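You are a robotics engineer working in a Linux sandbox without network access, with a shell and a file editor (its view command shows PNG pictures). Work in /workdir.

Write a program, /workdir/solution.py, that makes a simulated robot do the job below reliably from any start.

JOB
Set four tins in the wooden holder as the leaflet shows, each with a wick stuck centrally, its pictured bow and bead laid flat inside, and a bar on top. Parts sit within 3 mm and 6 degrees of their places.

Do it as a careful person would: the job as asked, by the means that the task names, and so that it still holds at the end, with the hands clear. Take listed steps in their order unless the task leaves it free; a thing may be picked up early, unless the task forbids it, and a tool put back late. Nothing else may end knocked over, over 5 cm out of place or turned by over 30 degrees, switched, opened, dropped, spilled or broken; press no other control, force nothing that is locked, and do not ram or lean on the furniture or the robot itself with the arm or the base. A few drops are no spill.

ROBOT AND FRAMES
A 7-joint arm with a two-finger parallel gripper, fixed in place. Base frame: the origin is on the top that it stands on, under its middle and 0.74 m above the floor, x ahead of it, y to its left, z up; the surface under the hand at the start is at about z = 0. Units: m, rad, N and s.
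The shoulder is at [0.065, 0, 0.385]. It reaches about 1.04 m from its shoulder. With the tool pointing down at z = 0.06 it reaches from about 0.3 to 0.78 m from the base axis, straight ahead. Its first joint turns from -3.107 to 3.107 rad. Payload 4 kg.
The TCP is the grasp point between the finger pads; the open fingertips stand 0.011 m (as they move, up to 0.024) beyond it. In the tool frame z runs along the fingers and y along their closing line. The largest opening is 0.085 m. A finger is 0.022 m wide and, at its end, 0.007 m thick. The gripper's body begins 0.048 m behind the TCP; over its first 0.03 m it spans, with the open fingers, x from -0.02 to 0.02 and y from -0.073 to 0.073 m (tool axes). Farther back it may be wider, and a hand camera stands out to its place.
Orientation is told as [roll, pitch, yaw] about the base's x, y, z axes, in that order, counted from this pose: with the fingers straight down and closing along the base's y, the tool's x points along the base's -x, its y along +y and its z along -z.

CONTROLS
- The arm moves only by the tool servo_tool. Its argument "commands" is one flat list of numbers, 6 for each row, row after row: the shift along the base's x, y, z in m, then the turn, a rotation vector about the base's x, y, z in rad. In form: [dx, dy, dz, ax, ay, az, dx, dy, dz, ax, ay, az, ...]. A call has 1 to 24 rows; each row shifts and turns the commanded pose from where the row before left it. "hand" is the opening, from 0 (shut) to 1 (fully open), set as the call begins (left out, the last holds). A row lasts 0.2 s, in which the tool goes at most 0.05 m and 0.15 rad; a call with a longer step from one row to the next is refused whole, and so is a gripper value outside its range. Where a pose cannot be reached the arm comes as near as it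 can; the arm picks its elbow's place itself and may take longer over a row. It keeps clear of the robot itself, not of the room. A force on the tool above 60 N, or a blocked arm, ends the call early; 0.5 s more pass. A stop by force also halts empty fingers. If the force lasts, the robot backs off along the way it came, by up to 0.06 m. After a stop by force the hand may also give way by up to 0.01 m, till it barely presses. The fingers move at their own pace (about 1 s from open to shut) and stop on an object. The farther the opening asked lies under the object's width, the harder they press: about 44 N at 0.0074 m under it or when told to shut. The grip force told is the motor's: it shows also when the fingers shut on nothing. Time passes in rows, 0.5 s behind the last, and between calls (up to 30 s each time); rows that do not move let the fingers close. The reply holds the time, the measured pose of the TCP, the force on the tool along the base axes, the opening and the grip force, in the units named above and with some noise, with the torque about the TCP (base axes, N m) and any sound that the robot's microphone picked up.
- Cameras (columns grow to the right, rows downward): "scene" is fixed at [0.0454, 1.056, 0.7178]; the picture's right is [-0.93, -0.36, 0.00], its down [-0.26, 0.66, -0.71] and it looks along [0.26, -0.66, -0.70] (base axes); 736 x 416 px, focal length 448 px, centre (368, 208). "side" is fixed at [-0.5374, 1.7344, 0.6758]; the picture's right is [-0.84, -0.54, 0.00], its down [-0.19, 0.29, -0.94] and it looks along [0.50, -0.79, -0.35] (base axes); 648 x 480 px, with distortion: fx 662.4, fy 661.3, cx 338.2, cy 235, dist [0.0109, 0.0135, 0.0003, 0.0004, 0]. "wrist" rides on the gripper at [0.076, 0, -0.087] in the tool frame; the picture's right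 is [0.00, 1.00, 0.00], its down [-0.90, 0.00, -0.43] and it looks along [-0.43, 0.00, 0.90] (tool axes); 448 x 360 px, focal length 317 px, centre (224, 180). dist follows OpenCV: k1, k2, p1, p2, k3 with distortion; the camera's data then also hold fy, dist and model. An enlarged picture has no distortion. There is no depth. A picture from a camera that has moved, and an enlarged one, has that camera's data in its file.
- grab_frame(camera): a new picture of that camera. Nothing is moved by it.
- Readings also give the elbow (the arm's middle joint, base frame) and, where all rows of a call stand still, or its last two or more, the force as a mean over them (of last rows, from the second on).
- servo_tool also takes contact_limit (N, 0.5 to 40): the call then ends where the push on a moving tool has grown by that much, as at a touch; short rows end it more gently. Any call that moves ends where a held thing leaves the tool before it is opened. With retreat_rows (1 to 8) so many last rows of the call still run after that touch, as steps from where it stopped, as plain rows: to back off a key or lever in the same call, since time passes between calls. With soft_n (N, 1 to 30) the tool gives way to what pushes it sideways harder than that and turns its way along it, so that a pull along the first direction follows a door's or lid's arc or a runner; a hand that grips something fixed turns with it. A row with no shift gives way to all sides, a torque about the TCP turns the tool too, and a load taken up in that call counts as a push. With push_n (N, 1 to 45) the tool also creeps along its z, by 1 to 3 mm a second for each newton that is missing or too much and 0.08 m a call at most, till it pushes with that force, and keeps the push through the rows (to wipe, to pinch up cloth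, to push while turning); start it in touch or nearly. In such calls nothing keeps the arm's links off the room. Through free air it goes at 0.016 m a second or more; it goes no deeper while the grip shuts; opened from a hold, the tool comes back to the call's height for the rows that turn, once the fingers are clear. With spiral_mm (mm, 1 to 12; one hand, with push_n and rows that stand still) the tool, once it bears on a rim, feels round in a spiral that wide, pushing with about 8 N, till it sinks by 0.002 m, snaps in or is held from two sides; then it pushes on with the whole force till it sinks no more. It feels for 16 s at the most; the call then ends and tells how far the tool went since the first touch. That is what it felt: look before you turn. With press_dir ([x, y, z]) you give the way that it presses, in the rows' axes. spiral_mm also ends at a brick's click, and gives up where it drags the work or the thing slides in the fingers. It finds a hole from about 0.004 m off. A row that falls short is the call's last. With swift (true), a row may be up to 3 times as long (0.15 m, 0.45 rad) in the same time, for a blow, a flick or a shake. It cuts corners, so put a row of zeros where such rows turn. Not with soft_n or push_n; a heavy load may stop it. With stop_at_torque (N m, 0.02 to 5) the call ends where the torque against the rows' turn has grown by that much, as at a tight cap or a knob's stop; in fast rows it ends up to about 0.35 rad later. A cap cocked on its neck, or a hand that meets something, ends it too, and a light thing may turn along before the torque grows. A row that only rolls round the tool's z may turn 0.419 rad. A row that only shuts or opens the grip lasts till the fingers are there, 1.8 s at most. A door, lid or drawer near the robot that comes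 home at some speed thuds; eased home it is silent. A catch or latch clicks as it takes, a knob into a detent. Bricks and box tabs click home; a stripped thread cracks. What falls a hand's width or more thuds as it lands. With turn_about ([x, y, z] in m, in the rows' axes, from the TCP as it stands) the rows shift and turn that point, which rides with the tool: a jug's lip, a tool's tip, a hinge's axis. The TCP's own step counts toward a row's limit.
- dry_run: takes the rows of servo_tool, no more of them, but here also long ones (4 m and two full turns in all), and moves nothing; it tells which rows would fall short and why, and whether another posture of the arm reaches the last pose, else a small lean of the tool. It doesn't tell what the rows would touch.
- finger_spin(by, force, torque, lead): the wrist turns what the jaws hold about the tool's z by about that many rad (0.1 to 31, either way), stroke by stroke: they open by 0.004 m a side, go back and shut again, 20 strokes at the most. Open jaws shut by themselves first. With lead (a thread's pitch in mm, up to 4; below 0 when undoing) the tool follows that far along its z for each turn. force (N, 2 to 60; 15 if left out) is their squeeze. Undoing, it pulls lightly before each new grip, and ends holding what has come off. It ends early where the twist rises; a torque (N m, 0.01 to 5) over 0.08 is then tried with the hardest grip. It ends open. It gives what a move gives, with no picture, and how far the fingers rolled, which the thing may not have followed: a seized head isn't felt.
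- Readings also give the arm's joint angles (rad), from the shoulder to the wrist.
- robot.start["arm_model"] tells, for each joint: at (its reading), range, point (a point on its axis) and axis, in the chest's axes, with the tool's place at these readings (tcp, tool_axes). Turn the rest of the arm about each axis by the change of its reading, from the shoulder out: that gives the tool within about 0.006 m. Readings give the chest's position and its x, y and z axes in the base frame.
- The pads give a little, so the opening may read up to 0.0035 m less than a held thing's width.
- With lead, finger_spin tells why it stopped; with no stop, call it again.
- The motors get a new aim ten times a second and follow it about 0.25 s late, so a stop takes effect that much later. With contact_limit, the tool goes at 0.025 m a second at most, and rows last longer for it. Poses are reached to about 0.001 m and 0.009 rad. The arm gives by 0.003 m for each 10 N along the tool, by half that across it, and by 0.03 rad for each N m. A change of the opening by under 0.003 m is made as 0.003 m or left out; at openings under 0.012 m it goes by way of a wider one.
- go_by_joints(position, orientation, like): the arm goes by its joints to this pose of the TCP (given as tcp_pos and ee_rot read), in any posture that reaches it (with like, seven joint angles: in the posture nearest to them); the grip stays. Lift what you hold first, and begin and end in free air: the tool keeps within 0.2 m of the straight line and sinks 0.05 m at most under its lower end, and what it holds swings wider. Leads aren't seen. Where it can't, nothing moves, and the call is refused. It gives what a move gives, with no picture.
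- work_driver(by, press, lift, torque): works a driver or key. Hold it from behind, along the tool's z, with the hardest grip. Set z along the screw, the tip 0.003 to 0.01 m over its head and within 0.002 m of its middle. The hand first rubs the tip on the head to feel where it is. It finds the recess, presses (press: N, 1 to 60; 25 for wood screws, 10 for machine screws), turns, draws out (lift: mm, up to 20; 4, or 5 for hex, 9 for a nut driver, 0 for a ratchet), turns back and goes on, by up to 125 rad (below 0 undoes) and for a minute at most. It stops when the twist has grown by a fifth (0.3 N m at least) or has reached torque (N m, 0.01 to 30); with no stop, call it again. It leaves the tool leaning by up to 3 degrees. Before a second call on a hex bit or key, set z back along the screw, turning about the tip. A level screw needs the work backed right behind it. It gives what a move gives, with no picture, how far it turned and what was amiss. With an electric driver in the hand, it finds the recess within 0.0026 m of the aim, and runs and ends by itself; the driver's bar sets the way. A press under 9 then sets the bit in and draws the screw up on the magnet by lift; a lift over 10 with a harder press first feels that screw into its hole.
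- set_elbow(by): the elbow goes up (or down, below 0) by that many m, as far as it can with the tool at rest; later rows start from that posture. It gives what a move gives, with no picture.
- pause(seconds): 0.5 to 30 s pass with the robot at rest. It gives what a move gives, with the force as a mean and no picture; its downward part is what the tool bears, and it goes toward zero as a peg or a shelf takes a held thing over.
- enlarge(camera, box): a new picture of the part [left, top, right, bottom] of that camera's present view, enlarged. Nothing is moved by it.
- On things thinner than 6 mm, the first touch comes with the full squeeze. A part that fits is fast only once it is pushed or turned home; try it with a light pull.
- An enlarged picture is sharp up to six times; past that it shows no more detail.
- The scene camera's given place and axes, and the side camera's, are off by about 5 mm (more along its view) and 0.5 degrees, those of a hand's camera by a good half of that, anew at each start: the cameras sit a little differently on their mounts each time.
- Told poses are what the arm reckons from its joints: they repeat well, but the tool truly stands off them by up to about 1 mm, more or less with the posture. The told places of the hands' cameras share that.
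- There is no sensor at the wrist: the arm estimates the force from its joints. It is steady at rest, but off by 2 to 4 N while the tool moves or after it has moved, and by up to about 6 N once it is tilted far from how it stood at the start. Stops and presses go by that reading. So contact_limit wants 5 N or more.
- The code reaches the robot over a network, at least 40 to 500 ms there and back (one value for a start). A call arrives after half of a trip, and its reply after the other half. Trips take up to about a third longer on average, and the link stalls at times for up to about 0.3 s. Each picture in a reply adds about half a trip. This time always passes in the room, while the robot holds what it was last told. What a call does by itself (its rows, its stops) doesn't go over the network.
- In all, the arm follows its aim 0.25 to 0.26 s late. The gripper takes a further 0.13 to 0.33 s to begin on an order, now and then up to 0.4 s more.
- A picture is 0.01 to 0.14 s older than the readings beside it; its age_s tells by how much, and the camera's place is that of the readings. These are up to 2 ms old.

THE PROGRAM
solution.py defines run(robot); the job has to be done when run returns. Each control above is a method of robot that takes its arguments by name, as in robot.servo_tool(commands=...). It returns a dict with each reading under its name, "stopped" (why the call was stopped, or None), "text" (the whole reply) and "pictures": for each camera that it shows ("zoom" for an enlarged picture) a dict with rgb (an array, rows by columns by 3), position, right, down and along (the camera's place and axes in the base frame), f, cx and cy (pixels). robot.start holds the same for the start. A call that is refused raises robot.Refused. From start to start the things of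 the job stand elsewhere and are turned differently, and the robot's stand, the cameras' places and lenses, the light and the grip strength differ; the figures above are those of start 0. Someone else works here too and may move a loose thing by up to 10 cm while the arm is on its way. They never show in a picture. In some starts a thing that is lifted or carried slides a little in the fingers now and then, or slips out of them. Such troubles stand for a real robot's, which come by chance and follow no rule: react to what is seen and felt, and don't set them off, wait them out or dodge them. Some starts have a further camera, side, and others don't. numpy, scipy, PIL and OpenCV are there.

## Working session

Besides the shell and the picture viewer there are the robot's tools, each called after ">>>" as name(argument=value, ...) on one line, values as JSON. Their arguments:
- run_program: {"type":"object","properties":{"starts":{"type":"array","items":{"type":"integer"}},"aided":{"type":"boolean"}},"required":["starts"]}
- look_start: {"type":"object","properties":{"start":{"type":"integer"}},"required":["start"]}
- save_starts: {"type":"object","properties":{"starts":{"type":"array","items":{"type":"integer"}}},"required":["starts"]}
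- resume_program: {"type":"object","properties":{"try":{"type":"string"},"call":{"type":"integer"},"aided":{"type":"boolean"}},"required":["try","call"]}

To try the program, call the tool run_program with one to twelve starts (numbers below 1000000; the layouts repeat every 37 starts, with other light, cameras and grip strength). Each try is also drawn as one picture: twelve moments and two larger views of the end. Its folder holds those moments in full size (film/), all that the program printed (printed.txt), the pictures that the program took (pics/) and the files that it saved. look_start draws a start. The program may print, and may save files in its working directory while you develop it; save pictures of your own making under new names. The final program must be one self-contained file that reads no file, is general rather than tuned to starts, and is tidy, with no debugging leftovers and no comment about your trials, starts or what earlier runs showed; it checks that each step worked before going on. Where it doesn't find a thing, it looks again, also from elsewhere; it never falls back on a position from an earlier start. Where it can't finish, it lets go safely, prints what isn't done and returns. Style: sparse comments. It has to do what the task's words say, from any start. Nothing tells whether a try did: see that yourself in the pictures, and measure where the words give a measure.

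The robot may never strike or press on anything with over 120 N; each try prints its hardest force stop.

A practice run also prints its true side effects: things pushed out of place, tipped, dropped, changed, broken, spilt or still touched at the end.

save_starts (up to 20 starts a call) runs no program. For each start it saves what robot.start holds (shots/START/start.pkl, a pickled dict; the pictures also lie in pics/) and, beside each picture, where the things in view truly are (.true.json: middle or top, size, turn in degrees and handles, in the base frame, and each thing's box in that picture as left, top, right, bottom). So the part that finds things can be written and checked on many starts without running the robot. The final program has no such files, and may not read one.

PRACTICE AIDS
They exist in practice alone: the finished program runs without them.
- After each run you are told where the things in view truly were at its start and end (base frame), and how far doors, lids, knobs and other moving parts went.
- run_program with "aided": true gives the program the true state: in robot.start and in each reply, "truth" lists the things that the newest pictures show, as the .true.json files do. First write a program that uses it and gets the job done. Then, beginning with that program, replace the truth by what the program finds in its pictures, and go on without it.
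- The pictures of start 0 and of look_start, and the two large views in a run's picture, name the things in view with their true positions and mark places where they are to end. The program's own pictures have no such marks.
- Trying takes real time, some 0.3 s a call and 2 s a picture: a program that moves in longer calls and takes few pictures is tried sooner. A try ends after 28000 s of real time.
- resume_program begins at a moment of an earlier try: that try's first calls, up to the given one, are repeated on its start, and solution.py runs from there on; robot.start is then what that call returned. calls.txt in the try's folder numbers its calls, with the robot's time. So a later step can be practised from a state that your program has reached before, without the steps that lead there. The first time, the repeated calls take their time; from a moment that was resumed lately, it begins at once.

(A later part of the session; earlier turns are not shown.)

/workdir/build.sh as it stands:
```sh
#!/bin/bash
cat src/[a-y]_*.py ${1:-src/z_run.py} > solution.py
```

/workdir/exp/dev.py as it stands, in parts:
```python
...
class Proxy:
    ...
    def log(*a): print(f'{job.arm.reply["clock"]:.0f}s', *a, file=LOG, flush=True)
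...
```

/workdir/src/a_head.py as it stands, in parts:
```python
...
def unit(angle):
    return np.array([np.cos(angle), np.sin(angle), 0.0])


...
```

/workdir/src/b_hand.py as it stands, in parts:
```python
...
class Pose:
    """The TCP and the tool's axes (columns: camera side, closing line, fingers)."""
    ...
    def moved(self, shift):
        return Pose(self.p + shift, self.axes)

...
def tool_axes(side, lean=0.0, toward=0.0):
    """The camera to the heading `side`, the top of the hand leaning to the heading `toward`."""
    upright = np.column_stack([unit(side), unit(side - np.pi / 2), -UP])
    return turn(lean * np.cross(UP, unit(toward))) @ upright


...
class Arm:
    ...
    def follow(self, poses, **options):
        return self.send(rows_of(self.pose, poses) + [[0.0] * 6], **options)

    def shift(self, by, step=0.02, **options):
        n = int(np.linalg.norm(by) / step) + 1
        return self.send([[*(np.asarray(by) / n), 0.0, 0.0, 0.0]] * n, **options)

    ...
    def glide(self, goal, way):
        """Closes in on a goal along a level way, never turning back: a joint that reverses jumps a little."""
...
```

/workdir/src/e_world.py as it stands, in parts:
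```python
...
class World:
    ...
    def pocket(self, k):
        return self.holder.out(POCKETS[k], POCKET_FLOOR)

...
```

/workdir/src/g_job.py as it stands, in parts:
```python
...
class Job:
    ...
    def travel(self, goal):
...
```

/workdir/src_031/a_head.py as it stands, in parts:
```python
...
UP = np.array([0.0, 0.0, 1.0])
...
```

```bash
cd /workdir && cat exp/centre.py 2>/dev/null; ls exp; ls runs | tail -8; cat cl; cat runs/075_start4/log.txt | cut -c1-200 | head -80
```

```text
b1.py
b2.py
bead.py
bias.py
bond.py
cont.py
d1.py
dev.py
drag.py
flip.py
leaf.py
lobes.py
lobes2.py
r1.py
r2.py
roll.py
stick.py
survey.py
tell.py
turn.py
v.py
w2.py
w3.py
w4.py
w5.py
watch.py
x1.py
x2.py
x3.py
x4.py
071_start11
071_start4
071_start7
071_start9
072_start4
073_start4
074_start4
075_start4
#!/bin/bash
# cl RUN START FROM TO [width]
F='s/ 0.0 m/ m/g; s/ s[01]\.[0-9]*//g; s/INSPECT/I/; s/: the arm was stopped: stopped//; s/; the commanded.*//; s/ direct True rights False//; s/ rights False//; s/ q \[.*//; s/ lean \[ *-*0\. *-*0\. *-*0\.\]//'
awk -v a=$3 -v b=$4 '/^[0-9]+s/{t=$1+0} t>=a && t<=b' runs/$1_start$2/log.txt | grep -vE "^[0-9]+s +(${SKIP:-glide|feel|look #|STOP|took})" | tr -s ' ' | sed "$F" | cut -c1-${5:-200}
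142s   W examined bead [-122.2  -182.82    4.  ] yaw -159.8 sc 0.94 flat True [0. 0. 1.] TRUE [-121.84 -181.95   11.  ] yaw -4 tilt 0
142s PLAN None bead [-122.2  -182.82    4.  ] yaw -159.8 sc 0.94 cost 0.0 direct True rights False lean [ 0. -0.  0.] twist -0.92 w 0.022
152s   look #3 bead [-122.42 -182.46    4.  ] yaw -159.8 sc 0.95 d [-0.22  0.35] 0.0 TRUE [-121.84 -181.95   11.  ] yaw -4 tilt 0
155s   feel [ -0.16   0.18 -14.39] False z 33.2 F [-0.6 -1.8  1.6]
161s   took gap 0.0133 17.3 q [ 1.2  0.7  0.1  2.4 -0.9  0.1 -0. ]
168s   STOP stopped in row 5: the force on the tool changed by as much as was asked; the commanded pose now lies on the row's line, as far along as the tool got gap 0.0133
169s   feel [  0.07  -0.31 -12.9 ] True z 30.0 F [-0.6 -3.   2.4]
173s   parked
193s   W examined bead [-160.64  -40.02    0.  ] yaw -90.0 sc 0.93 flat False [0. 0. 1.] TRUE [-159.96  -38.98    7.  ] yaw 67 tilt 0
193s W parked moved [-0.64 -0.02] tilt 0 bore [0. 0. 1.] 0
200s   STOP stopped in row 3: the force on the tool changed by as much as was asked; the commanded pose now lies on the row's line, as far along as the tool got gap 0.0
201s   STOP stopped in row 2: the force on the tool changed by as much as was asked; the commanded pose now lies on the row's line, as far along as the tool got gap 0.0
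201s   feel [-0. -0. -8.] True z 37.2 F [-0.1 -1.   4.5]
206s   W roll True [7.54 0.   0.  ] 67 tilt 0
222s   W examined bead [-157.27  -40.02    0.  ] yaw -90.0 sc 0.95 flat False [0. 0. 1.] TRUE [-156.96  -38.97    7.  ] yaw 64 tilt 31
222s W roll 60 True moved [-4.17 -0.01] tilt 31 bore [0.43 0.08 0.9 ] 26
229s   STOP stopped in row 3: the force on the tool changed by as much as was asked; the commanded pose now lies on the row's line, as far along as the tool got gap 0.0
230s   STOP stopped in row 1: the force on the tool changed by as much as was asked; the commanded pose now lies on the row's line, as far along as the tool got gap 0.0
230s   feel [-0. -0. -8.] True z 37.1 F [ 0.5 -1.7  1.5]
236s   W roll True [7.54 0.   0.  ] 4 tilt 31
252s   W examined bead [-147.09  -40.41    0.  ] yaw -90.0 sc 0.95 flat False [0. 0. 1.] TRUE [-146.96  -38.97    7.  ] yaw -44 tilt 110
252s W roll 60 True moved [ 2.64 -0.4 ] tilt 110 bore [-0.93  0.06  0.36] 69
262s   STOP stopped in row 3: the force on the tool changed by as much as was asked; the commanded pose now lies on the row's line, as far along as the tool got gap 0.0
263s   STOP stopped in row 2: the force on the tool changed by as much as was asked; the commanded pose now lies on the row's line, as far along as the tool got gap 0.0
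263s   feel [-0. -0. -8.] True z 36.7 F [-0.1 -2.1  2.3]
268s   W roll True [7.54 0.   0.  ]  tilt 110
284s   W examined bead [-138.09  -40.47    0.  ] yaw -90.0 sc 0.95 flat False [0. 0. 1.] TRUE [-137.95  -39.96    7.  ] yaw -72 tilt 180
284s W roll 60 True moved [ 1.46 -0.07] tilt 180 bore [-0. -0. -1.] 180
284s   W roll False [17.97  0.    0.  ]  tilt 180
299s   W examined bead [-137.86  -40.41    0.  ] yaw -90.0 sc 0.94 flat False [0. 0. 1.] TRUE [-137.95  -39.96    7.  ] yaw -72 tilt 180
299s W roll 143 False moved [0.23 0.07] tilt 180 bore [-0. -0. -1.] 180
306s   STOP stopped in row 3: the force on the tool changed by as much as was asked; the commanded pose now lies on the row's line, as far along as the tool got gap 0.0
307s   STOP stopped in row 2: the force on the tool changed by as much as was asked; the commanded pose now lies on the row's line, as far along as the tool got gap 0.0
307s   feel [-0. -0. -8.] True z 37.2 F [-0.8 -2.   2.1]
312s   W roll True [4.65 0.   0.  ]  tilt 180
327s   W examined bead [-133.5   -40.26    0.  ] yaw -90.0 sc 0.94 flat False [0. 0. 1.] TRUE [-132.95  -39.95    7.  ] yaw -68 tilt 142
327s W roll 37 True moved [-0.29  0.14] tilt 142 bore [0.6 0.  0.8] 37
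334s   STOP stopped in row 3: the force on the tool changed by as much as was asked; the commanded pose now lies on the row's line, as far along as the tool got gap 0.0
336s   STOP stopped in row 1: the force on the tool changed by as much as was asked; the commanded pose now lies on the row's line, as far along as the tool got gap 0.0
336s   feel [-0. -0. -8.] True z 37.0 F [ 0.3 -1.8  2.4]
342s   W roll True [11.31  0.    0.  ]  tilt 142
357s   W examined bead [-120.4   -40.34    0.  ] yaw -90.0 sc 0.93 flat False [0. 0. 1.] TRUE [-119.95  -39.94    7.  ] yaw 68 tilt 38
357s W roll 90 True moved [ 1.79 -0.09] tilt 38 bore [-0.53  0.08  0.84] 32
357s   W roll False [5.65 0.   0.  ] 8 tilt 38
372s   W examined bead [-120.59  -40.13    0.  ] yaw -90.0 sc 0.93 flat False [0. 0. 1.] TRUE [-119.95  -39.94    7.  ] yaw 68 tilt 38
372s W roll 45 False moved [-0.19  0.2 ] tilt 38 bore [-0.5   0.04  0.87] 30
372s   W roll False [5.65 0.   0.  ] 8 tilt 38
384s   W examined bead [-120.52  -40.36    0.  ] yaw -90.0 sc 0.94 flat False [0. 0. 1.] TRUE [-119.95  -39.94    7.  ] yaw 68 tilt 38
384s W roll 45 False moved [ 0.07 -0.23] tilt 38 bore [-0.53 -0.    0.85] 32
384s   W roll False [-15.08  -0.    -0.  ] 8 tilt 38
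397s   W examined bead [-119.93  -40.44    0.  ] yaw -90.0 sc 0.94 flat False [0. 0. 1.] TRUE [-119.95  -39.94    7.  ] yaw 68 tilt 38
397s W roll -120 False moved [ 0.59 -0.08] tilt 38 bore [-0.53 -0.    0.85] 32
404s   STOP stopped in row 3: the force on the tool changed by as much as was asked; the commanded pose now lies on the row's line, as far along as the tool got gap 0.0
406s   feel [-0. -0. -8.] True z 37.0 F [-0.9 -1.   1.6]
410s   W roll True [-3.77 -0.   -0.  ] 8 tilt 38
426s   W examined bead [-124.43  -40.03    0.  ] yaw -90.0 sc 0.94 flat False [0. 0. 1.] TRUE [-123.95  -39.95    7.  ] yaw 42 tilt 73
426s W roll -30 True moved [-0.73  0.41] tilt 73 bore [-0.99 -0.03  0.17] 80
433s   feel [-0. -0. -8.] True z 36.6 F [-0.2 -1.6  1.9]
438s   W roll True [-3.77 -0.   -0.  ] 2 tilt 73
454s   W examined bead [-128.91  -39.79    0.  ] yaw -90.0 sc 0.93 flat False [0. 0. 1.] TRUE [-127.96  -38.95    7.  ] yaw -45 tilt 107
454s W roll -30 True moved [-0.71  0.25] tilt 107 bore [ 0.97 -0.06  0.25] 76
454s PLAN 0 tin [-85.71 188.97   0.  ] yaw 0.0 sc 0.84 cost 0.0 direct True rights False lean [ 0. -0.  0.] twist -0.05 w 0.072
460s   look #40 tin [-86.33 190.65   0.  ] yaw 0.0 sc 1.00 d [-0.62  1.68] 0.0 TRUE [-86.14 191.08  13.  ] yaw 83 tilt 0
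464s   feel [  0.5    0.37 -20.06] False z 32.7 F [ 0.2 -0.1 -0.1]
472s   took gap 0.0578 12.0 q [ 1.3  1.2 -0.3  0.9  0.3  1.  -0.2]
475s   look #41 tin [-46.8   43.12  24.9 ] yaw 0.0 sc 1.00 d [-0.38  0.57] 0.0 TRUE [-47.02  43.11  38.  ] yaw 83 tilt 0
479s   feel [ -0.5   -0.32 -13.2 ] True z 40.5 F [ 1.9 -0.5  3.1]
487s INSPECT #43 0 | tin [-0.66 -0.28] 0.0 m0.24 s1.00 t0
495s   look #44 tin [-45.57  43.45   6.  ] yaw 0.0 sc 0.99 d [1.09 0.73] 0.0 TRUE [-46.02  44.11  19.  ] yaw 81 tilt 0
498s   look #45 tin [-45.59  43.66   6.  ] yaw 0.0 sc 0.98 d [1.07 0.95] 0.0 TRUE [-46.02  44.11  19.  ] yaw 81 tilt 0
501s   glide left -0.12
504s   W centred 0
510s INSPECT #47 0 | tin [ 0.37 -0.28] 0.0 m0.15 s1.00 t0
517s   look #48 tin [-44.93  43.27   6.  ] yaw 0.0 sc 0.99 d [0.7  0.55] 0.0 TRUE [-45.02  44.11  19.  ] yaw 81 tilt 0
520s   look #49 tin [-45.65  42.84   6.  ] yaw 0.0 sc 0.99 d [-0.02  0.11] 0.0 TRUE [-45.02  44.11  19.  ] yaw 80 tilt 0
523s   glide left -0.06
527s   W centred 0
531s INSPECT #51 0 | tin [ 0.27 -0.37] 0.0 m0.15 s1.00 t0
539s   look #52 tin [-44.83  43.1    6.  ] yaw 0.0 sc 0.99 d [0.9  0.47] 0.0 TRUE [-45.02  44.11  19.  ] yaw 79 tilt 0
541s   look #53 tin [-44.86  43.31   6.  ] yaw 0.0 sc 0.98 d [0.87 0.69] 0.0 TRUE [-45.02  44.11  19.  ] yaw 79 tilt 0
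```

```bash
cd /workdir && grep -E "INSPECT|glide|look #" runs/075_start4/log.txt | awk '$1+0>480' | cut -c1-110 | head -70; cat tr
```

```text
487s INSPECT #43 0 | tin [-0.66 -0.28] 0.0 m0.24 s1.00 t0
495s   look #44 tin [-45.57  43.45   6.  ] yaw 0.0 sc 0.99 d [1.09 0.73] 0.0 TRUE [-46.02  44.11  19.  ] yaw 8
498s   look #45 tin [-45.59  43.66   6.  ] yaw 0.0 sc 0.98 d [1.07 0.95] 0.0 TRUE [-46.02  44.11  19.  ] yaw 8
501s   glide left -0.12
510s INSPECT #47 0 | tin [ 0.37 -0.28] 0.0 m0.15 s1.00 t0
517s   look #48 tin [-44.93  43.27   6.  ] yaw 0.0 sc 0.99 d [0.7  0.55] 0.0 TRUE [-45.02  44.11  19.  ] yaw 8
520s   look #49 tin [-45.65  42.84   6.  ] yaw 0.0 sc 0.99 d [-0.02  0.11] 0.0 TRUE [-45.02  44.11  19.  ] yaw
523s   glide left -0.06
531s INSPECT #51 0 | tin [ 0.27 -0.37] 0.0 m0.15 s1.00 t0
539s   look #52 tin [-44.83  43.1    6.  ] yaw 0.0 sc 0.99 d [0.9  0.47] 0.0 TRUE [-45.02  44.11  19.  ] yaw 7
541s   look #53 tin [-44.86  43.31   6.  ] yaw 0.0 sc 0.98 d [0.87 0.69] 0.0 TRUE [-45.02  44.11  19.  ] yaw 7
544s   glide left -1.06
552s INSPECT #55 0 | tin [-0.42 -0.29] 0.0 m0.17 s1.00 t0
558s   look #56 tin [-45.51  43.39   6.  ] yaw 0.0 sc 0.99 d [0.91 0.67] 0.0 TRUE [-46.02  44.11  19.  ] yaw 8
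561s   look #57 tin [-45.39  43.64   6.  ] yaw 0.0 sc 0.98 d [1.03 0.93] 0.0 TRUE [-46.02  44.11  19.  ] yaw 8
562s   glide left 0.1
570s INSPECT #59 0 | tin [-0.38 -0.03] 0.0 m0.13 s1.00 t0
576s   look #60 tin [-45.53  43.69   6.  ] yaw 0.0 sc 0.96 d [0.86 0.72] 0.0 TRUE [-46.02  44.11  19.  ] yaw 8
579s   look #61 tin [-45.58  43.35   6.  ] yaw 0.0 sc 0.96 d [0.81 0.38] 0.0 TRUE [-46.02  44.11  19.  ] yaw 8
581s   glide left -0.67
589s INSPECT #63 0 | tin [ 0.51 -0.18] 0.0 m0.18 s1.00 t0
597s   look #64 tin [-185.41  112.12    0.  ] yaw 0.0 sc 1.00 d [-0.44  1.09] 0.0 TRUE [-185.07  113.     13. 
613s   look #65 tin [ 45.89 -41.45  25.4 ] yaw -29.7 sc 1.00 d [-0.15  1.15] 0.0 TRUE [ 46.05 -40.81  39.  ] y
625s INSPECT #67 2 | tin [-0.27 -0.82] 0.0 m0.29 s1.00 t0
633s   look #68 tin [ 46.56 -43.12   6.  ] yaw 0.0 sc 0.95 d [0.83 0.7 ] 0.0 TRUE [ 47.05 -42.81  19.  ] yaw 8
636s   look #69 tin [ 46.65 -42.27   6.  ] yaw 0.0 sc 0.94 d [0.92 1.55] 0.0 TRUE [ 47.05 -41.81  19.  ] yaw 8
637s   glide left -0.12
645s INSPECT #71 2 | tin [ 0.56 -0.  ] 0.0 m0.19 s1.00 t0
654s   look #72 tin [ 47.43 -42.3    6.  ] yaw 0.0 sc 0.99 d [0.87 0.7 ] 0.0 TRUE [ 48.05 -41.81  19.  ] yaw 8
656s   look #73 tin [ 47.28 -42.85   6.  ] yaw 0.0 sc 0.96 d [0.72 0.15] 0.0 TRUE [ 47.05 -41.81  19.  ] yaw 9
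659s   glide left -0.99
667s INSPECT #75 2 | tin [-0.93 -0.43] 0.0 m0.34 s0.99 t0
676s   look #76 tin [ 45.87 -42.64   6.  ] yaw 0.0 sc 0.97 d [0.8  0.79] 0.0 TRUE [ 46.05 -41.81  19.  ] yaw 9
678s   look #77 tin [ 45.94 -42.72   6.  ] yaw 0.0 sc 0.96 d [0.88 0.71] 0.0 TRUE [ 46.05 -41.81  19.  ] yaw 9
678s   glide left 0.0
687s INSPECT #79 2 | tin [-0.98 -0.45] 0.0 m0.36 s0.99 t0
696s   look #80 tin [ 45.76 -42.89   6.  ] yaw 0.0 sc 0.97 d [0.74 0.57] 0.0 TRUE [ 46.05 -41.81  19.  ] yaw 9
698s   look #81 tin [ 45.67 -42.68   6.  ] yaw 0.0 sc 0.96 d [0.65 0.77] 0.0 TRUE [ 46.05 -41.81  19.  ] yaw 9
700s   glide left -0.62
708s INSPECT #83 2 | tin [ 0.74 -0.42] 0.0 m0.28 s1.00 t0
#!/bin/bash
cat runs/$1_start$2/trace.txt | tr -s ' ' | sed 's/servo //; s/\[ /[/g; s/\. / /g; s/\.\]/]/g; s/ \]/]/g' | awk -v m=${5:-0} "\$1>=$3 && \$1<=$4 && (\$3>=m || \$3!~/^[0-9]/)" | cut -c1-190
```

```bash
cd /workdir && grep -nE " (49[5-9]|50[0-4]|53[89]|54[0-6]|67[4-9]|68[0]|69[6-9]|70[0-2])s " runs/075_start4/trace.txt | tr -s ' ' | sed 's/servo //; s/\[ /[/g; s/\. / /g' | cut -d: -f2- | cut -c1-150
```

```text
222 495s 2 [2 -0 0 0 0 0.] -> [238.5 492.1 42.8] [4 -5 -3141.] q [1.29 0.99 0.12 1.57 -0.18 0.6 -1.07] F [-1 -1 -0.] 0.0665 
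224 497s 1 [0 0 0 0 0 0.] -> [238.5 492.1 42.9] [4 -5 -3141.] q [1.29 0.99 0.12 1.57 -0.18 0.6 -1.07] F [-1 -1 0.] 0.0581 
225 498s 2 [0 0 0 0 0 0.] -> [238.5 492.1 42.9] [4 -5 -3141.] q [1.29 0.99 0.12 1.57 -0.18 0.6 -1.07] F [-1 -1 0.] 0.0581 
227 499s 1 [0.4 -0 0 0 0 0 ] -> [238.5 492 42.9] [4 -5 -3141.] q [1.29 0.99 0.12 1.57 -0.18 0.6 -1.07] F [-1 -1 0.] 0.0581 
228 500s 1 [0.6 -0 0 0 0 0 ] -> [239 491.3 42.6] [4 -5 -3141.] q [1.29 0.99 0.12 1.57 -0.18 0.59 -1.07] F [-0 -1 0.] 0.0581 
229 500s 1 [0.2 -0 0 0 0 0 ] -> [239 491.3 42.6] [4 -5 -3141.] q [1.29 0.99 0.12 1.57 -0.18 0.59 -1.07] F [-0 -1 0.] 0.0581 
230 501s 1 [0.2 -0 0 0 0 0 ] -> [239.3 491.9 42.7] [5 -5 -3141.] q [1.29 0.99 0.12 1.57 -0.18 0.6 -1.07] F [-0 -1 0.] 0.0581 
231 502s 1 [0 0 0 0 0 0.] -> [239.4 491.9 42.7] [5 -5 -3141.] q [1.29 0.99 0.12 1.57 -0.18 0.6 -1.07] F [0 -2 -0.] 0.0665 
232 503s 1 [0 0 0 0 0 0.] -> [239.3 491.9 42.7] [5 -5 -3141.] q [1.29 0.99 0.12 1.57 -0.18 0.6 -1.07] F [0 -2 -0.] 0.0665 
233 504s 4 [0 0 50 0 0 0.] -> [240 491.5 93 ] [0 -4 -3142.] q [1.3 0.89 0.13 1.58 -0.17 0.68 -1.08] F [-1 -2 2.] 0.0665 
262 538s 1 [-0.1 -0.4 0 0 0 0 ] -> [241.1 492.2 43.3] [2 0 -3140.] q [1.07 1.01 -0.25 1.56 0.38 0.61 -1.52] F [-1 -1 1.] 0.0665 
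263 539s 2 [-2 0 0 0 0 0.] -> [239.3 491.7 43 ] [2 0 -3140.] q [1.07 1.01 -0.25 1.57 0.38 0.61 -1.52] F [-0 -2 2.] 0.0665 
265 540s 1 [0 0 0 0 0 0.] -> [239.3 491.7 43.2] [2 0 -3140.] q [1.07 1.01 -0.25 1.57 0.38 0.61 -1.52] F [-1 -2 2.] 0.0581 
266 541s 2 [0 0 0 0 0 0.] -> [239.3 491.7 43.2] [2 0 -3140.] q [1.07 1.01 -0.25 1.57 0.38 0.61 -1.52] F [-1 -2 2.] 0.0581 
268 542s 1 [-0.2 0 0 0 0 0 ] -> [239.4 491.7 43.2] [2 0 -3140.] q [1.07 1.01 -0.25 1.57 0.38 0.61 -1.52] F [-1 -2 2.] 0.0581 
269 543s 1 [-0.3 0 0 0 0 0 ] -> [239.4 491.7 43.2] [2 0 -3140.] q [1.07 1.01 -0.25 1.57 0.38 0.61 -1.52] F [-0 -2 2.] 0.0581 
270 544s 1 [-0.3 0 0 0 0 0 ] -> [238 491.6 43.4] [2 2 -3140.] q [1.07 1.01 -0.25 1.57 0.38 0.61 -1.52] F [1 -3 1.] 0.0581 
271 545s 1 [0 0 0 0 0 0.] -> [238 491.6 43.3] [2 0 -3140.] q [1.07 1.01 -0.25 1.57 0.38 0.61 -1.52] F [-0 -3 1.] 0.0665 
272 546s 1 [0 0 0 0 0 0.] -> [238 491.6 43.3] [2 0 -3140.] q [1.07 1.01 -0.25 1.57 0.38 0.61 -1.52] F [-0 -3 1.] 0.0665 
379 674s 5 [-2.3 0.1 -45.3 2 2 -2.4] -> [328.2 405.6 42.9] [2 2 -3140.] q [1.08 0.95 0.14 1.72 -0.24 0.49 -0.78] F [1 -2 -1.] 0.0665 
380 675s 1 [0.4 0.1 0 0 0 0 ] -> [329 406.4 43 ] [2 2 -3140.] q [1.08 0.95 0.14 1.72 -0.24 0.5 -0.78] F [1 -1 -0.] 0.0665 
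381 676s 2 [2 -0 0 0 0 0.] -> [331.6 405.8 43 ] [2 2 -3140.] q [1.07 0.95 0.14 1.71 -0.24 0.5 -0.77] F [0 -0 0.] 0.0665 
383 677s 1 [0 0 0 0 0 0.] -> [331.5 405.8 43 ] [2 2 -3140.] q [1.07 0.95 0.14 1.71 -0.24 0.5 -0.77] F [-0 -1 0.] 0.0574 
384 678s 2 [0 0 0 0 0 0.] -> [331.5 405.8 43 ] [2 2 -3140.] q [1.07 0.95 0.14 1.71 -0.24 0.5 -0.77] F [-0 -1 0.] 0.0574 
386 680s 1 [0 0 0 0 0 0.] -> [331.5 405.8 43 ] [2 2 -3140.] q [1.07 0.95 0.14 1.71 -0.24 0.5 -0.77] F [-0 -1 0.] 0.0657 
387 680s 1 [0 0 0 0 0 0.] -> [331.5 405.8 43 ] [2 2 -3140.] q [1.07 0.95 0.14 1.71 -0.24 0.5 -0.77] F [-0 -1 0.] 0.0657 
397 696s 2 [2 -0 0 0 0 0.] -> [330 405.9 42.6] [-2 -2 3138.] q [1.08 0.95 0.15 1.72 -0.26 0.5 -0.76] F [0 -2 1.] 0.0665 
399 697s 1 [0 0 0 0 0 0.] -> [329.9 405.9 42.6] [-2 -2 3138.] q [1.08 0.95 0.15 1.72 -0.26 0.5 -0.76] F [0 -2 2.] 0.0574 
400 698s 2 [0 0 0 0 0 0.] -> [329.9 405.9 42.6] [-2 -2 3138.] q [1.08 0.95 0.15 1.72 -0.26 0.5 -0.76] F [0 -1 2.] 0.0574 
402 699s 1 [0.4 -0 0 0 0 0 ] -> [329.9 405.9 42.6] [-2 -2 3138.] q [1.08 0.95 0.15 1.72 -0.26 0.5 -0.76] F [0 -1 2.] 0.0574 
403 700s 1 [1 -0 0 0 0 0.] -> [331.6 405.7 42.7] [-2 -2 3138.] q [1.07 0.95 0.15 1.71 -0.26 0.5 -0.75] F [-1 -2 0.] 0.0574 
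404 701s 1 [0 0 0 0 0 0.] -> [331.6 405.8 42.6] [-2 -2 3138.] q [1.07 0.95 0.15 1.71 -0.26 0.5 -0.75] F [-1 -2 0.] 0.0657 
405 702s 1 [0 0 0 0 0 0.] -> [331.6 405.8 42.7] [-2 -2 3138.] q [1.07 0.95 0.15 1.71 -0.26 0.5 -0.75] F [-1 -2 0.] 0.0657 
```

```bash
cd /workdir && for r in runs/070_* runs/071_*; do echo -n "$r: "; grep -E "glide left" $r/log.txt | awk '{print $4}' | tr '\n' ' ' | cut -c1-330; echo; done; grep -n "glide" src/*.py
```

```text
runs/070_start10: -0.38 -0.65 0.11 -0.27 0.12 -0.28 -0.24 -0.74 0.09 -0.13 -0.74 -0.66 -0.07 -0.42 0.11 0.04 -1.28 -0.67 -0.04 -0.09 -0.05 0.07 0.04 -0.49 -0.45 -0.6 -0.08 -0.19 0.11 -0.09 -0.17 -0.65 -0.23 -0.23 -1.18 -0.52 -0.04 -0.48 -0.27 -1.0 -0.12 -0.37 

runs/070_start2: 0.0 -0.52 -0.44 -0.26 0.03 -0.11 0.09 0.08 -0.01 -0.69 -0.23 -0.35 -0.72 -0.44 0.05 0.1 -0.64 -0.16 -0.06 0.01 -1.33 -0.03 0.01 -0.03 -0.12 -0.13 0.05 -0.53 -0.29 -0.07 0.11 -0.42 -0.68 -0.31 -0.16 0.09 -0.09 0.08 -0.21 -0.2 0.08 -0.55 -0.44 -0.6 0.02 -0.22 -0.07 -0.33 -0.87 -0.2 -0.39 -0.11 -0.74 -0.19 -0.27 -0.29 -0.29 -0.11 -

runs/070_start3: -0.05 -0.04 -0.38 -0.92 -0.26 -0.92 -0.42 0.04 -0.44 -0.12 -0.29 -0.17 -0.13 -0.35 0.25 -0.55 -0.3 -0.63 0.04 -0.01 -0.18 -0.58 0.07 -0.96 -0.5 0.15 -0.18 -0.25 -0.22 -0.46 

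runs/070_start5: -0.42 -0.32 -0.2 -0.1 -1.34 -0.08 -0.06 0.1 0.04 -1.19 -0.32 -0.2 -0.0 -0.15 -1.03 0.02 -0.34 -0.17 -0.52 -0.71 -0.12 0.15 -0.17 -0.21 -0.07 

runs/070_start6: -0.68 -0.08 0.06 -0.62 -0.03 -1.09 -0.95 -0.25 -0.72 -0.1 -0.47 -0.21 -0.25 -0.12 -0.66 -0.95 -0.17 0.02 -0.34 0.24 -0.45 0.02 -0.02 0.08 -0.51 -0.19 -0.68 -0.22 0.08 -0.85 -0.06 -1.07 -0.17 

runs/070_start8: -0.44 -0.69 -0.19 -0.07 -0.39 -0.05 0.08 -0.15 0.11 0.04 0.01 0.06 -0.06 -0.5 0.1 -0.44 0.02 -0.0 -0.42 -0.26 -0.3 -0.65 -0.11 

runs/071_start0: -0.14 0.0 -0.21 -0.53 0.11 0.13 -0.93 -0.08 0.0 -0.8 -0.9 0.08 -0.25 -0.05 0.02 -0.75 0.06 -0.27 -0.3 -0.08 -1.03 0.08 -0.22 -0.3 -1.06 0.33 -0.24 0.12 -0.12 

runs/071_start1: -0.04 -0.15 0.26 -0.28 -1.05 -0.7 -0.02 -0.56 -0.34 -1.12 -0.02 0.06 -0.03 0.09 -0.69 -0.59 -0.59 -0.24 -1.46 -0.29 -0.15 -0.17 0.11 0.04 -0.49 -0.29 -0.68 0.1 -0.63 -0.56 -1.2 

runs/071_start11: -0.31 -0.11 -0.35 -0.91 -0.15 0.06 -0.24 -0.28 -0.17 0.05 0.02 -1.06 -0.26 -0.03 -0.3 0.02 -0.56 -0.64 -0.49 -0.63 -0.09 -0.15 -0.65 0.16 -0.2 -0.61 0.06 -0.59 

runs/071_start4: -0.21 0.05 0.02 0.03 -0.07 -0.83 -0.87 -0.74 -0.26 0.14 -0.47 0.03 -0.77 0.11 -0.0 -0.51 -1.33 -0.27 -0.23 -0.1 -0.05 -0.57 -1.4 -0.61 -0.4 -0.7 -0.5 -0.05 -0.44 -0.36 -0.65 -0.27 -0.23 0.07 

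runs/071_start7: 
runs/071_start9: 
src/b_hand.py:191:    def glide(self, goal, way):
src/g_job.py:307:        self.check(arm.glide(goal, way))
src/g_job.py:699:            self.check(arm.glide(goal, way))
src/g_job.py:716:        self.check(arm.glide(arm.pose.moved(np.clip((goal - self.look_at(tin).foot) @ way, 0, 0.0015) * way), way))
```

```bash
cd /workdir && for s in 0 4 7; do echo == $s; grep INSPECT runs/071_start$s/log.txt | grep bow | grep -v bead | tr -s ' ' | sed 's/ s[01]\.[0-9]*//g; s/ 0.0 m/ m/g; s/INSPECT #[0-9]*//' | cut -c1-130 | head -24; done
```

```text
== 0
656s  0 | tin [0.15 0.45] m0.16 | wick [-1.8 -0.22] m0.69 | bow [10.74 1.61] 2.8 m0.83
682s  0 | tin [0. 0.32] m0.11 | wick [-1.9 -0.38] m0.68 | bow [11.55 0.89] 2.3 m0.90
710s  0 | tin [-0.07 0.23] m0.08 | wick [-2.01 -0.45] m0.69 | bow [11.2 -0.54] 0.4 m0.81
749s  1 | tin [-0.03 0.56] m0.19 | wick [-2. -0.31] m0.72 | bow [10.62 0.48] 1.5 m0.63
777s  1 | tin [0.37 0.39] m0.18 | wick [-1.65 -0.49] m0.73 | bow [11.31 0.41] 1.9 m0.80
852s  2 | tin [-0.02 -0.55] m0.18 | wick [-2.43 0.14] m0.84 | bow [11.35 -0.56] -1.6 m0.82
895s  3 | tin [-0.21 0.14] m0.08 | wick [-1.53 0.91] m0.59 | bow [10.66 -0.04] 1.5 m0.67
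919s  3 | tin [0.18 0.48] m0.17 | wick [-1.22 1.24] m0.58 | bow [12.13 0.51] 1.0 m1.04
944s  3 | tin [-0.1 0.38] m0.13 | wick [-1.55 1.14] m0.64 | bow [11.69 0.12] 0.8 m0.92
970s  3 | tin [-0.07 0.32] m0.11 | wick [-1.49 1.02] m0.60 | bow [11.69 0.68] 0.6 m0.92
1124s  0 | tin [-0.38 -0.01] m0.13 | wick [-2.31 -0.73] m0.81 | bow [10.95 -0.55] 0.2 m0.81
1399s  3 | tin [-0.07 -0.47] m0.16 | wick [-1.45 0.34] m0.53 | bow [11.65 -1.89] -3.0 m1.08
1428s  3 | tin [-0.13 -0.48] m0.17 | wick [-1.5 0.41] m0.54 | bow [11.79 0.29] -0.2 m0.99
1452s  3 | tin [-0.18 -0.51] m0.18 | wick [-1.55 0.35] m0.54 | bow [11.61 0.04] -0.4 m0.94
1471s  3 | tin [-0.19 -0.51] m0.18 | wick [-1.49 0.37] m0.52 | bow [11.69 -0.13] -0.6 m0.96
== 4
609s  0 | tin [-0.03 -0.44] m0.15 | wick [-1.98 -0.43] m0.68 | bow [10.5 -0.38] 0.3 m0.59
628s  0 | tin [0.06 0.41] m0.14 | wick [-1.93 0.45] m0.66 | bow [11.96 0.62] -0.3 m0.99
648s  0 | tin [-0.48 -0.15] m0.17 | wick [-2.48 -0.16] m0.83 | bow [10.6 0.2] -0.6 m0.73
682s  1 | tin [ 0.17 -0.97] m0.33 | wick [-2.52 -1.11] m0.92 | bow [10.51 -1.71] 0.4 m0.81
721s  2 | tin [-0.26 -0.49] m0.18 | wick [-1.9 -0.7] m0.68 | bow [ 9.75 -0.61] -1.3 m0.50
747s  2 | tin [ 0.41 -0.07] m0.14 | wick [-1.25 -0.27] m0.56 | bow [10.84 -0.42] 0.4 m0.67
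768s  2 | tin [0.3 0.1] m0.10 | wick [-1.39 -0.1 ] m0.57 | bow [12.23 -0.03] 0.7 m1.05
789s  2 | tin [0.27 0.1 ] m0.10 | wick [-1.42 -0.14] m0.57 | bow [12.09 -0.55] 0.8 m1.03
812s  2 | tin [ 0.15 -0.02] m0.05 | wick [-1.5 -0.28] m0.56 | bow [11.63 0.13] 0.7 m0.87
844s  3 | tin [-0.39 0.04] m0.13 | wick [-2.42 1.07] m0.88 | bow [10.03 0.14] -0.0 m0.56
864s  3 | tin [0.28 0.3 ] m0.14 | wick [-1.73 1.35] m0.76 | bow [11.73 0.16] -0.3 m0.91
884s  3 | tin [0.17 0.2 ] m0.09 | wick [-2.62 0.78] m0.95 | bow [11.57 0.52] -0.2 m0.87
1036s  2 | tin [-0.5 0.53] m0.24 | wick [-2.12 0.15] m0.71 | bow [9.99 6.65] 11.5 m2.27
1057s  2 | tin [-0.74 -0.19] m0.25 | wick [-2.37 -0.52] m0.81 | bow [10.61 1.66] 4.6 m1.01
1079s  2 | tin [-0.71 -0.19] m0.24 | wick [-2.34 -0.5 ] m0.80 | bow [10.96 -0.9 ] -0.2 m0.92
1103s  2 | tin [-0.74 -0.15] m0.25 | wick [-2.35 -0.45] m0.80 | bow [10.67 -0.28] -0.3 m0.81
1336s  3 | tin [-0.33 -0.45] m0.19 | wick [-2.34 0.37] m0.79 | bow [10.76 -0.64] -0.4 m0.73
1734s  3 | tin [-0.34 -0.42] m0.18 | wick [-2.35 0.45] m0.80 | bow [10.75 -0.62] -0.4 m0.73
1862s  3 | tin [-0.58 0.02] m0.19 | wick [-2.65 0.79] m0.92 | bow [10.7 0.05] 1.8 m0.78
2054s  3 | tin [-0.84 -0.56] m0.34 | wick [-2.92 -0.05] m0.97 | bow [10.12 2.25] 11.0 m1.84
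2082s  3 | tin [-0.69 -0.58] m0.30 | wick [-2.82 0.09] m0.94 | bow [10.28 -1.4 ] 0.6 m0.74
2210s  3 | tin [-1.06 -0.24] m0.36 | wick [-3.21 0.24] m1.07 | bow [ 9.9 -0.82] 1.3 m0.71
2302s  3 | tin [-0.78 0.16] m0.27 | wick [-2.92 0.59] m0.99 | bow [10.35 0.14] 3.4 m0.74
2809s  3 | tin [-0.87 0.1 ] m0.29 | wick [-3.01 0.55] m1.02 | bow [10.09 0.01] 3.0 m0.69
== 7
```

```bash
cd /workdir && cat res.sh && cat exp/turn.py | head -30 && cat > exp/fine.py <<'EOF'
def experiment(job, log):
    arm=job.arm; way=unit(job.holder.yaw); rng=np.random.default_rng(0)
    def A(goal,way): arm.glide(goal,way)
    def B(goal,way,first=0.0003,inc=0.00015,near=0.00025):
        left=(goal.p-arm.pose.p)@way
        if left-first>0.0001: arm.shift((left-first)*way)
        for _ in range(12):
            if (goal.p-arm.pose.p)@way<near: break
            arm.shift(inc*way)
    def C(goal,way):
        left=(goal.p-arm.pose.p)@way
        arm.shift(left*way,0.00012)
    def D(goal,way):
        left=(goal.p-arm.pose.p)@way
        arm.shift(left*way)
    def E(goal,way):
        left=(goal.p-arm.pose.p)@way
        arm.shift(left*way,0.00012)
        for _ in range(8):
            if (goal.p-arm.pose.p)@way<0.00025: break
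            arm.shift(0.0002*way,0.00007)
    res={f.__name__:[] for f in (A,B,C,D,E)}
    for k,side in ((0,0),(2,np.pi)):
        start=Pose(job.world.pocket(k)+0.09*UP,tool_axes(job.holder.yaw+side))
        job.travel(start)
        for i in range(10):
            d=rng.uniform(0.0004,0.0018); s=rng.choice([-1,1])
            for f in (A,B,C,D,E):
                arm.follow([start.moved(-0.001*s*way+0.004*UP)]); arm.shift(0.0007*s*way); arm.shift(-0.004*UP,0.003)
                goal=arm.pose.moved(d*s*way); n=job.robot.n
                f(goal,s*way)
                res[f.__name__].append(((arm.pose.p-goal.p)@way*s*1000,d*1000,job.robot.n-n))
    for k,v in res.items():
        v=np.array(v); log(k,'mean',v[:,0].mean().round(2),'sd',v[:,0].std().round(2),'calls',v[:,2].mean(),v[:,0].round(1))
    log(v[:,1])
EOF
./res.sh 071 "4" tin0 exp/fine.py
```

```text
#!/bin/bash
# res.sh RUN "STARTS" KINDk EXPFILE
./build.sh exp/dev.py; cat $4 >> solution.py; echo 'STATES={}' >> solution.py
for s in $2; do f=$(ls runs/$1_start$s/state_$3_*.pkl | head -1); n=${f##*_}; n=${n%.pkl}; echo $f
python - >> solution.py <<P
import zlib,base64,re
t=[l for l in open('runs/$1_start$s/trace.txt') if int(l.split()[0])<=$n][-1].split()[1][:-1]
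print('STATES[%s]='%t,base64.b64encode(zlib.compress(open('$f','rb').read())))
P
done; ls -la solution.py
def experiment(job, log):
    robot=job.robot; W=job.world; DATA=[]
    def truth(p):
        T=robot.truth; T=T.get('things',[]) if isinstance(T,dict) else T or []
        T=[t for t in T if p.kind==t['name'].split()[-1]]
        t=min(T,key=lambda t:apart(t['centre'],p.middle)) if T else None
        return t if t and apart(t['centre'],p.middle)<0.04 else None
    def keep(views): return [(r.rgb.astype(np.uint8),r.told,r.f,r.centre,r.gap) for r in views]
    def look(p,tag):
        job.arm.open_to(FULL_GAP)
        views=job.look_round(p.middle,{"bow":0.028,"bead":0.02,"bar":0.05}[p.kind],3); t=truth(p)
        log('W',tag,p.kind,t and (np.round((np.array(t['centre'])-p.middle)@np.column_stack([unit(p.yaw),unit(p.yaw+np.pi/2),UP])*1000,1),t['tilt'],t['yaw'],round(np.degrees(p.yaw))))
        DATA.append((tag,p.kind,p.foot.copy(),p.yaw,p.tone,t,keep(views)))
        if t: p.foot=at_height(t['centre'],p.foot[2])
        if p.kind=='bow':
            s=job.refit(p,views); p.yaw=s.yaw
        return t
    def over(p):
        for _ in range(3):
            p.flat=False
            job.take([p],None); r=job.grip.rights; job.park()
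            if r: return
    try:
        bars=sorted(W.of('bar'),key=lambda p:abs(apart(p.foot,SHOULDER)-0.5))[1:]
        for n,p in zip((),bars):
            try:
                if not look(p,'0') and p.kind=='bow': continue
                for i in range(n): over(p); look(p,str(i+1))
            except Trouble as e: print(e); job.unload()
        for n,p in zip((3,3,3,1),W.of('bow')):
runs/071_start4/state_tin0_115.pkl
-rw-r--r-- 1 agent agent 625146 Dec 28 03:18 solution.py
```

>>> resume_program(try="071_start4", call=115)

```text
start 4: the program ran to its end; ended at 676 s after 527 calls; force stops 0; side effects: none; picture: runs/076_start4/film.png
truly, at the start (base frame, m): unwicked tin middle [0.274, 0.756, 0.013], turned 74.0 degrees; tabbed wick middle [0.417, 0.117, 0.027], turned 157.0 degrees; puffy black bow middle [0.251, 0.307, 0.008], turned -84.0 degrees; large yellow bead middle [0.205, 0.264, 0.011], turned -94.0 degrees; wick bar middle [0.523, 0.753, 0.006], turned -137.0 degrees; unwicked tin middle [0.1, 0.562, 0.013], turned 29.0 degrees; tabbed wick middle [0.408, 0.179, 0.004], turned -86.0 degrees; puffy red bow middle [0.167, 0.313, 0.008], turned -109.0 degrees; large green bead middle [0.289, 0.258, 0.011], turned -94.0 degrees; wick bar middle [0.338, 0.686, 0.006], turned -5.0 degrees; unwicked tin middle [0.199, 0.64, 0.013], turned -7.0 degrees; tabbed wick middle [0.405, 0.448, 0.027], turned -19.0 degrees; puffy blue bow middle [0.292, 0.304, 0.008], turned -94.0 degrees; large pink bead middle [0.163, 0.267, 0.011], turned -94.0 degrees; wick bar middle [0.419, 0.572, 0.006], turned 9.0 degrees; unwicked tin middle [0.423, 0.757, 0.013], turned -171.0 degrees
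truly, at the end (base frame, m): unwicked tin middle [0.274, 0.756, 0.013], turned 74.0 degrees; tabbed wick middle [0.417, 0.117, 0.027], turned 157.0 degrees; puffy black bow middle [0.251, 0.307, 0.008], turned -84.0 degrees; large yellow bead middle [0.205, 0.264, 0.011], turned -94.0 degrees; wick bar middle [0.523, 0.753, 0.006], turned -137.0 degrees; unwicked tin middle [0.1, 0.562, 0.013], turned 29.0 degrees; tabbed wick middle [0.408, 0.179, 0.004], turned -86.0 degrees; puffy red bow middle [0.167, 0.313, 0.008], turned -109.0 degrees; large green bead middle [0.289, 0.258, 0.011], turned -94.0 degrees; wick bar middle [0.338, 0.686, 0.006], turned -5.0 degrees; unwicked tin middle [0.199, 0.64, 0.013], turned -7.0 degrees; tabbed wick middle [0.405, 0.448, 0.027], turned -19.0 degrees; puffy blue bow middle [0.292, 0.304, 0.008], turned -94.0 degrees; large pink bead middle [0.163, 0.267, 0.011], turned -94.0 degrees; wick bar middle [0.419, 0.572, 0.006], turned 9.0 degrees; unwicked tin middle [0.423, 0.757, 0.013], turned -171.0 degrees
Not done: tin 1, tin 2, tin 3, tin 4, wick 1, wick 2, wick 3, wick 4, bow 1, bow 2, bow 3, bow 4, bead 1, bead 2, bead 3, bead 4, bar 1, bar 2, bar 3, bar 4
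real 180
```

```bash
cd /workdir && grep -v glide runs/076_start4/log.txt | cut -c1-260
```

```text
674s A mean 0.37 sd 0.4 calls 2.6 [ 0.3  0.3  1.3  0.  -0.   1.  -0.   0.9 -0.  -0.   1.   0.6 -0.1  0.6  0.6  0.1  0.1  0.2  0.2  0.2]
674s B mean 0.23 sd 0.38 calls 4.7 [ 0.1  0.2  0.5  0.5 -0.2  0.4 -0.2  0.5  0.1  1.  -0.1  0.1 -0.2  1.2  0.2 -0.2  0.3 -0.2  0.4  0.2]
674s C mean -0.35 sd 0.5 calls 1.0 [-0.3 -0.6 -0.3 -0.1 -1.3  0.3 -0.6 -0.5 -1.  -0.2  0.3  0.1 -0.8 -0.3  0.5  0.2 -0.6 -1.3 -0.5 -0. ]
674s D mean -0.01 sd 0.45 calls 1.0 [-0.1 -0.5 -0.4 -0.3  0.6 -0.2  0.4 -0.7 -0.1  0.3 -0.6  0.2  0.9 -0.6  0.4 -0.5  0.2  0.5  0.1  0.2]
674s E mean 0.24 sd 0.28 calls 1.7 [ 0.1  0.1  0.6 -0.1  0.2  0.1 -0.1  0.4 -0.   0.2  0.3  0.   0.5  1.2  0.   0.4  0.1  0.1  0.2  0.5]
674s [1.29 0.46 0.42 1.68 1.25 1.16 1.71 0.4  1.6  1.42 0.65 1.16 0.82 0.44 0.57 1.31 1.26 1.8  1.77 1.31]
!! Not done: tin 1, tin 2, tin 3, tin 4, wick 1, wick 2, wick 3, wick 4, bow 1, bow 2, bow 3, bow 4, bead 1, bead 2, bead 3, bead 4, bar 1, bar 2, bar 3, bar 4
!! real 180
```

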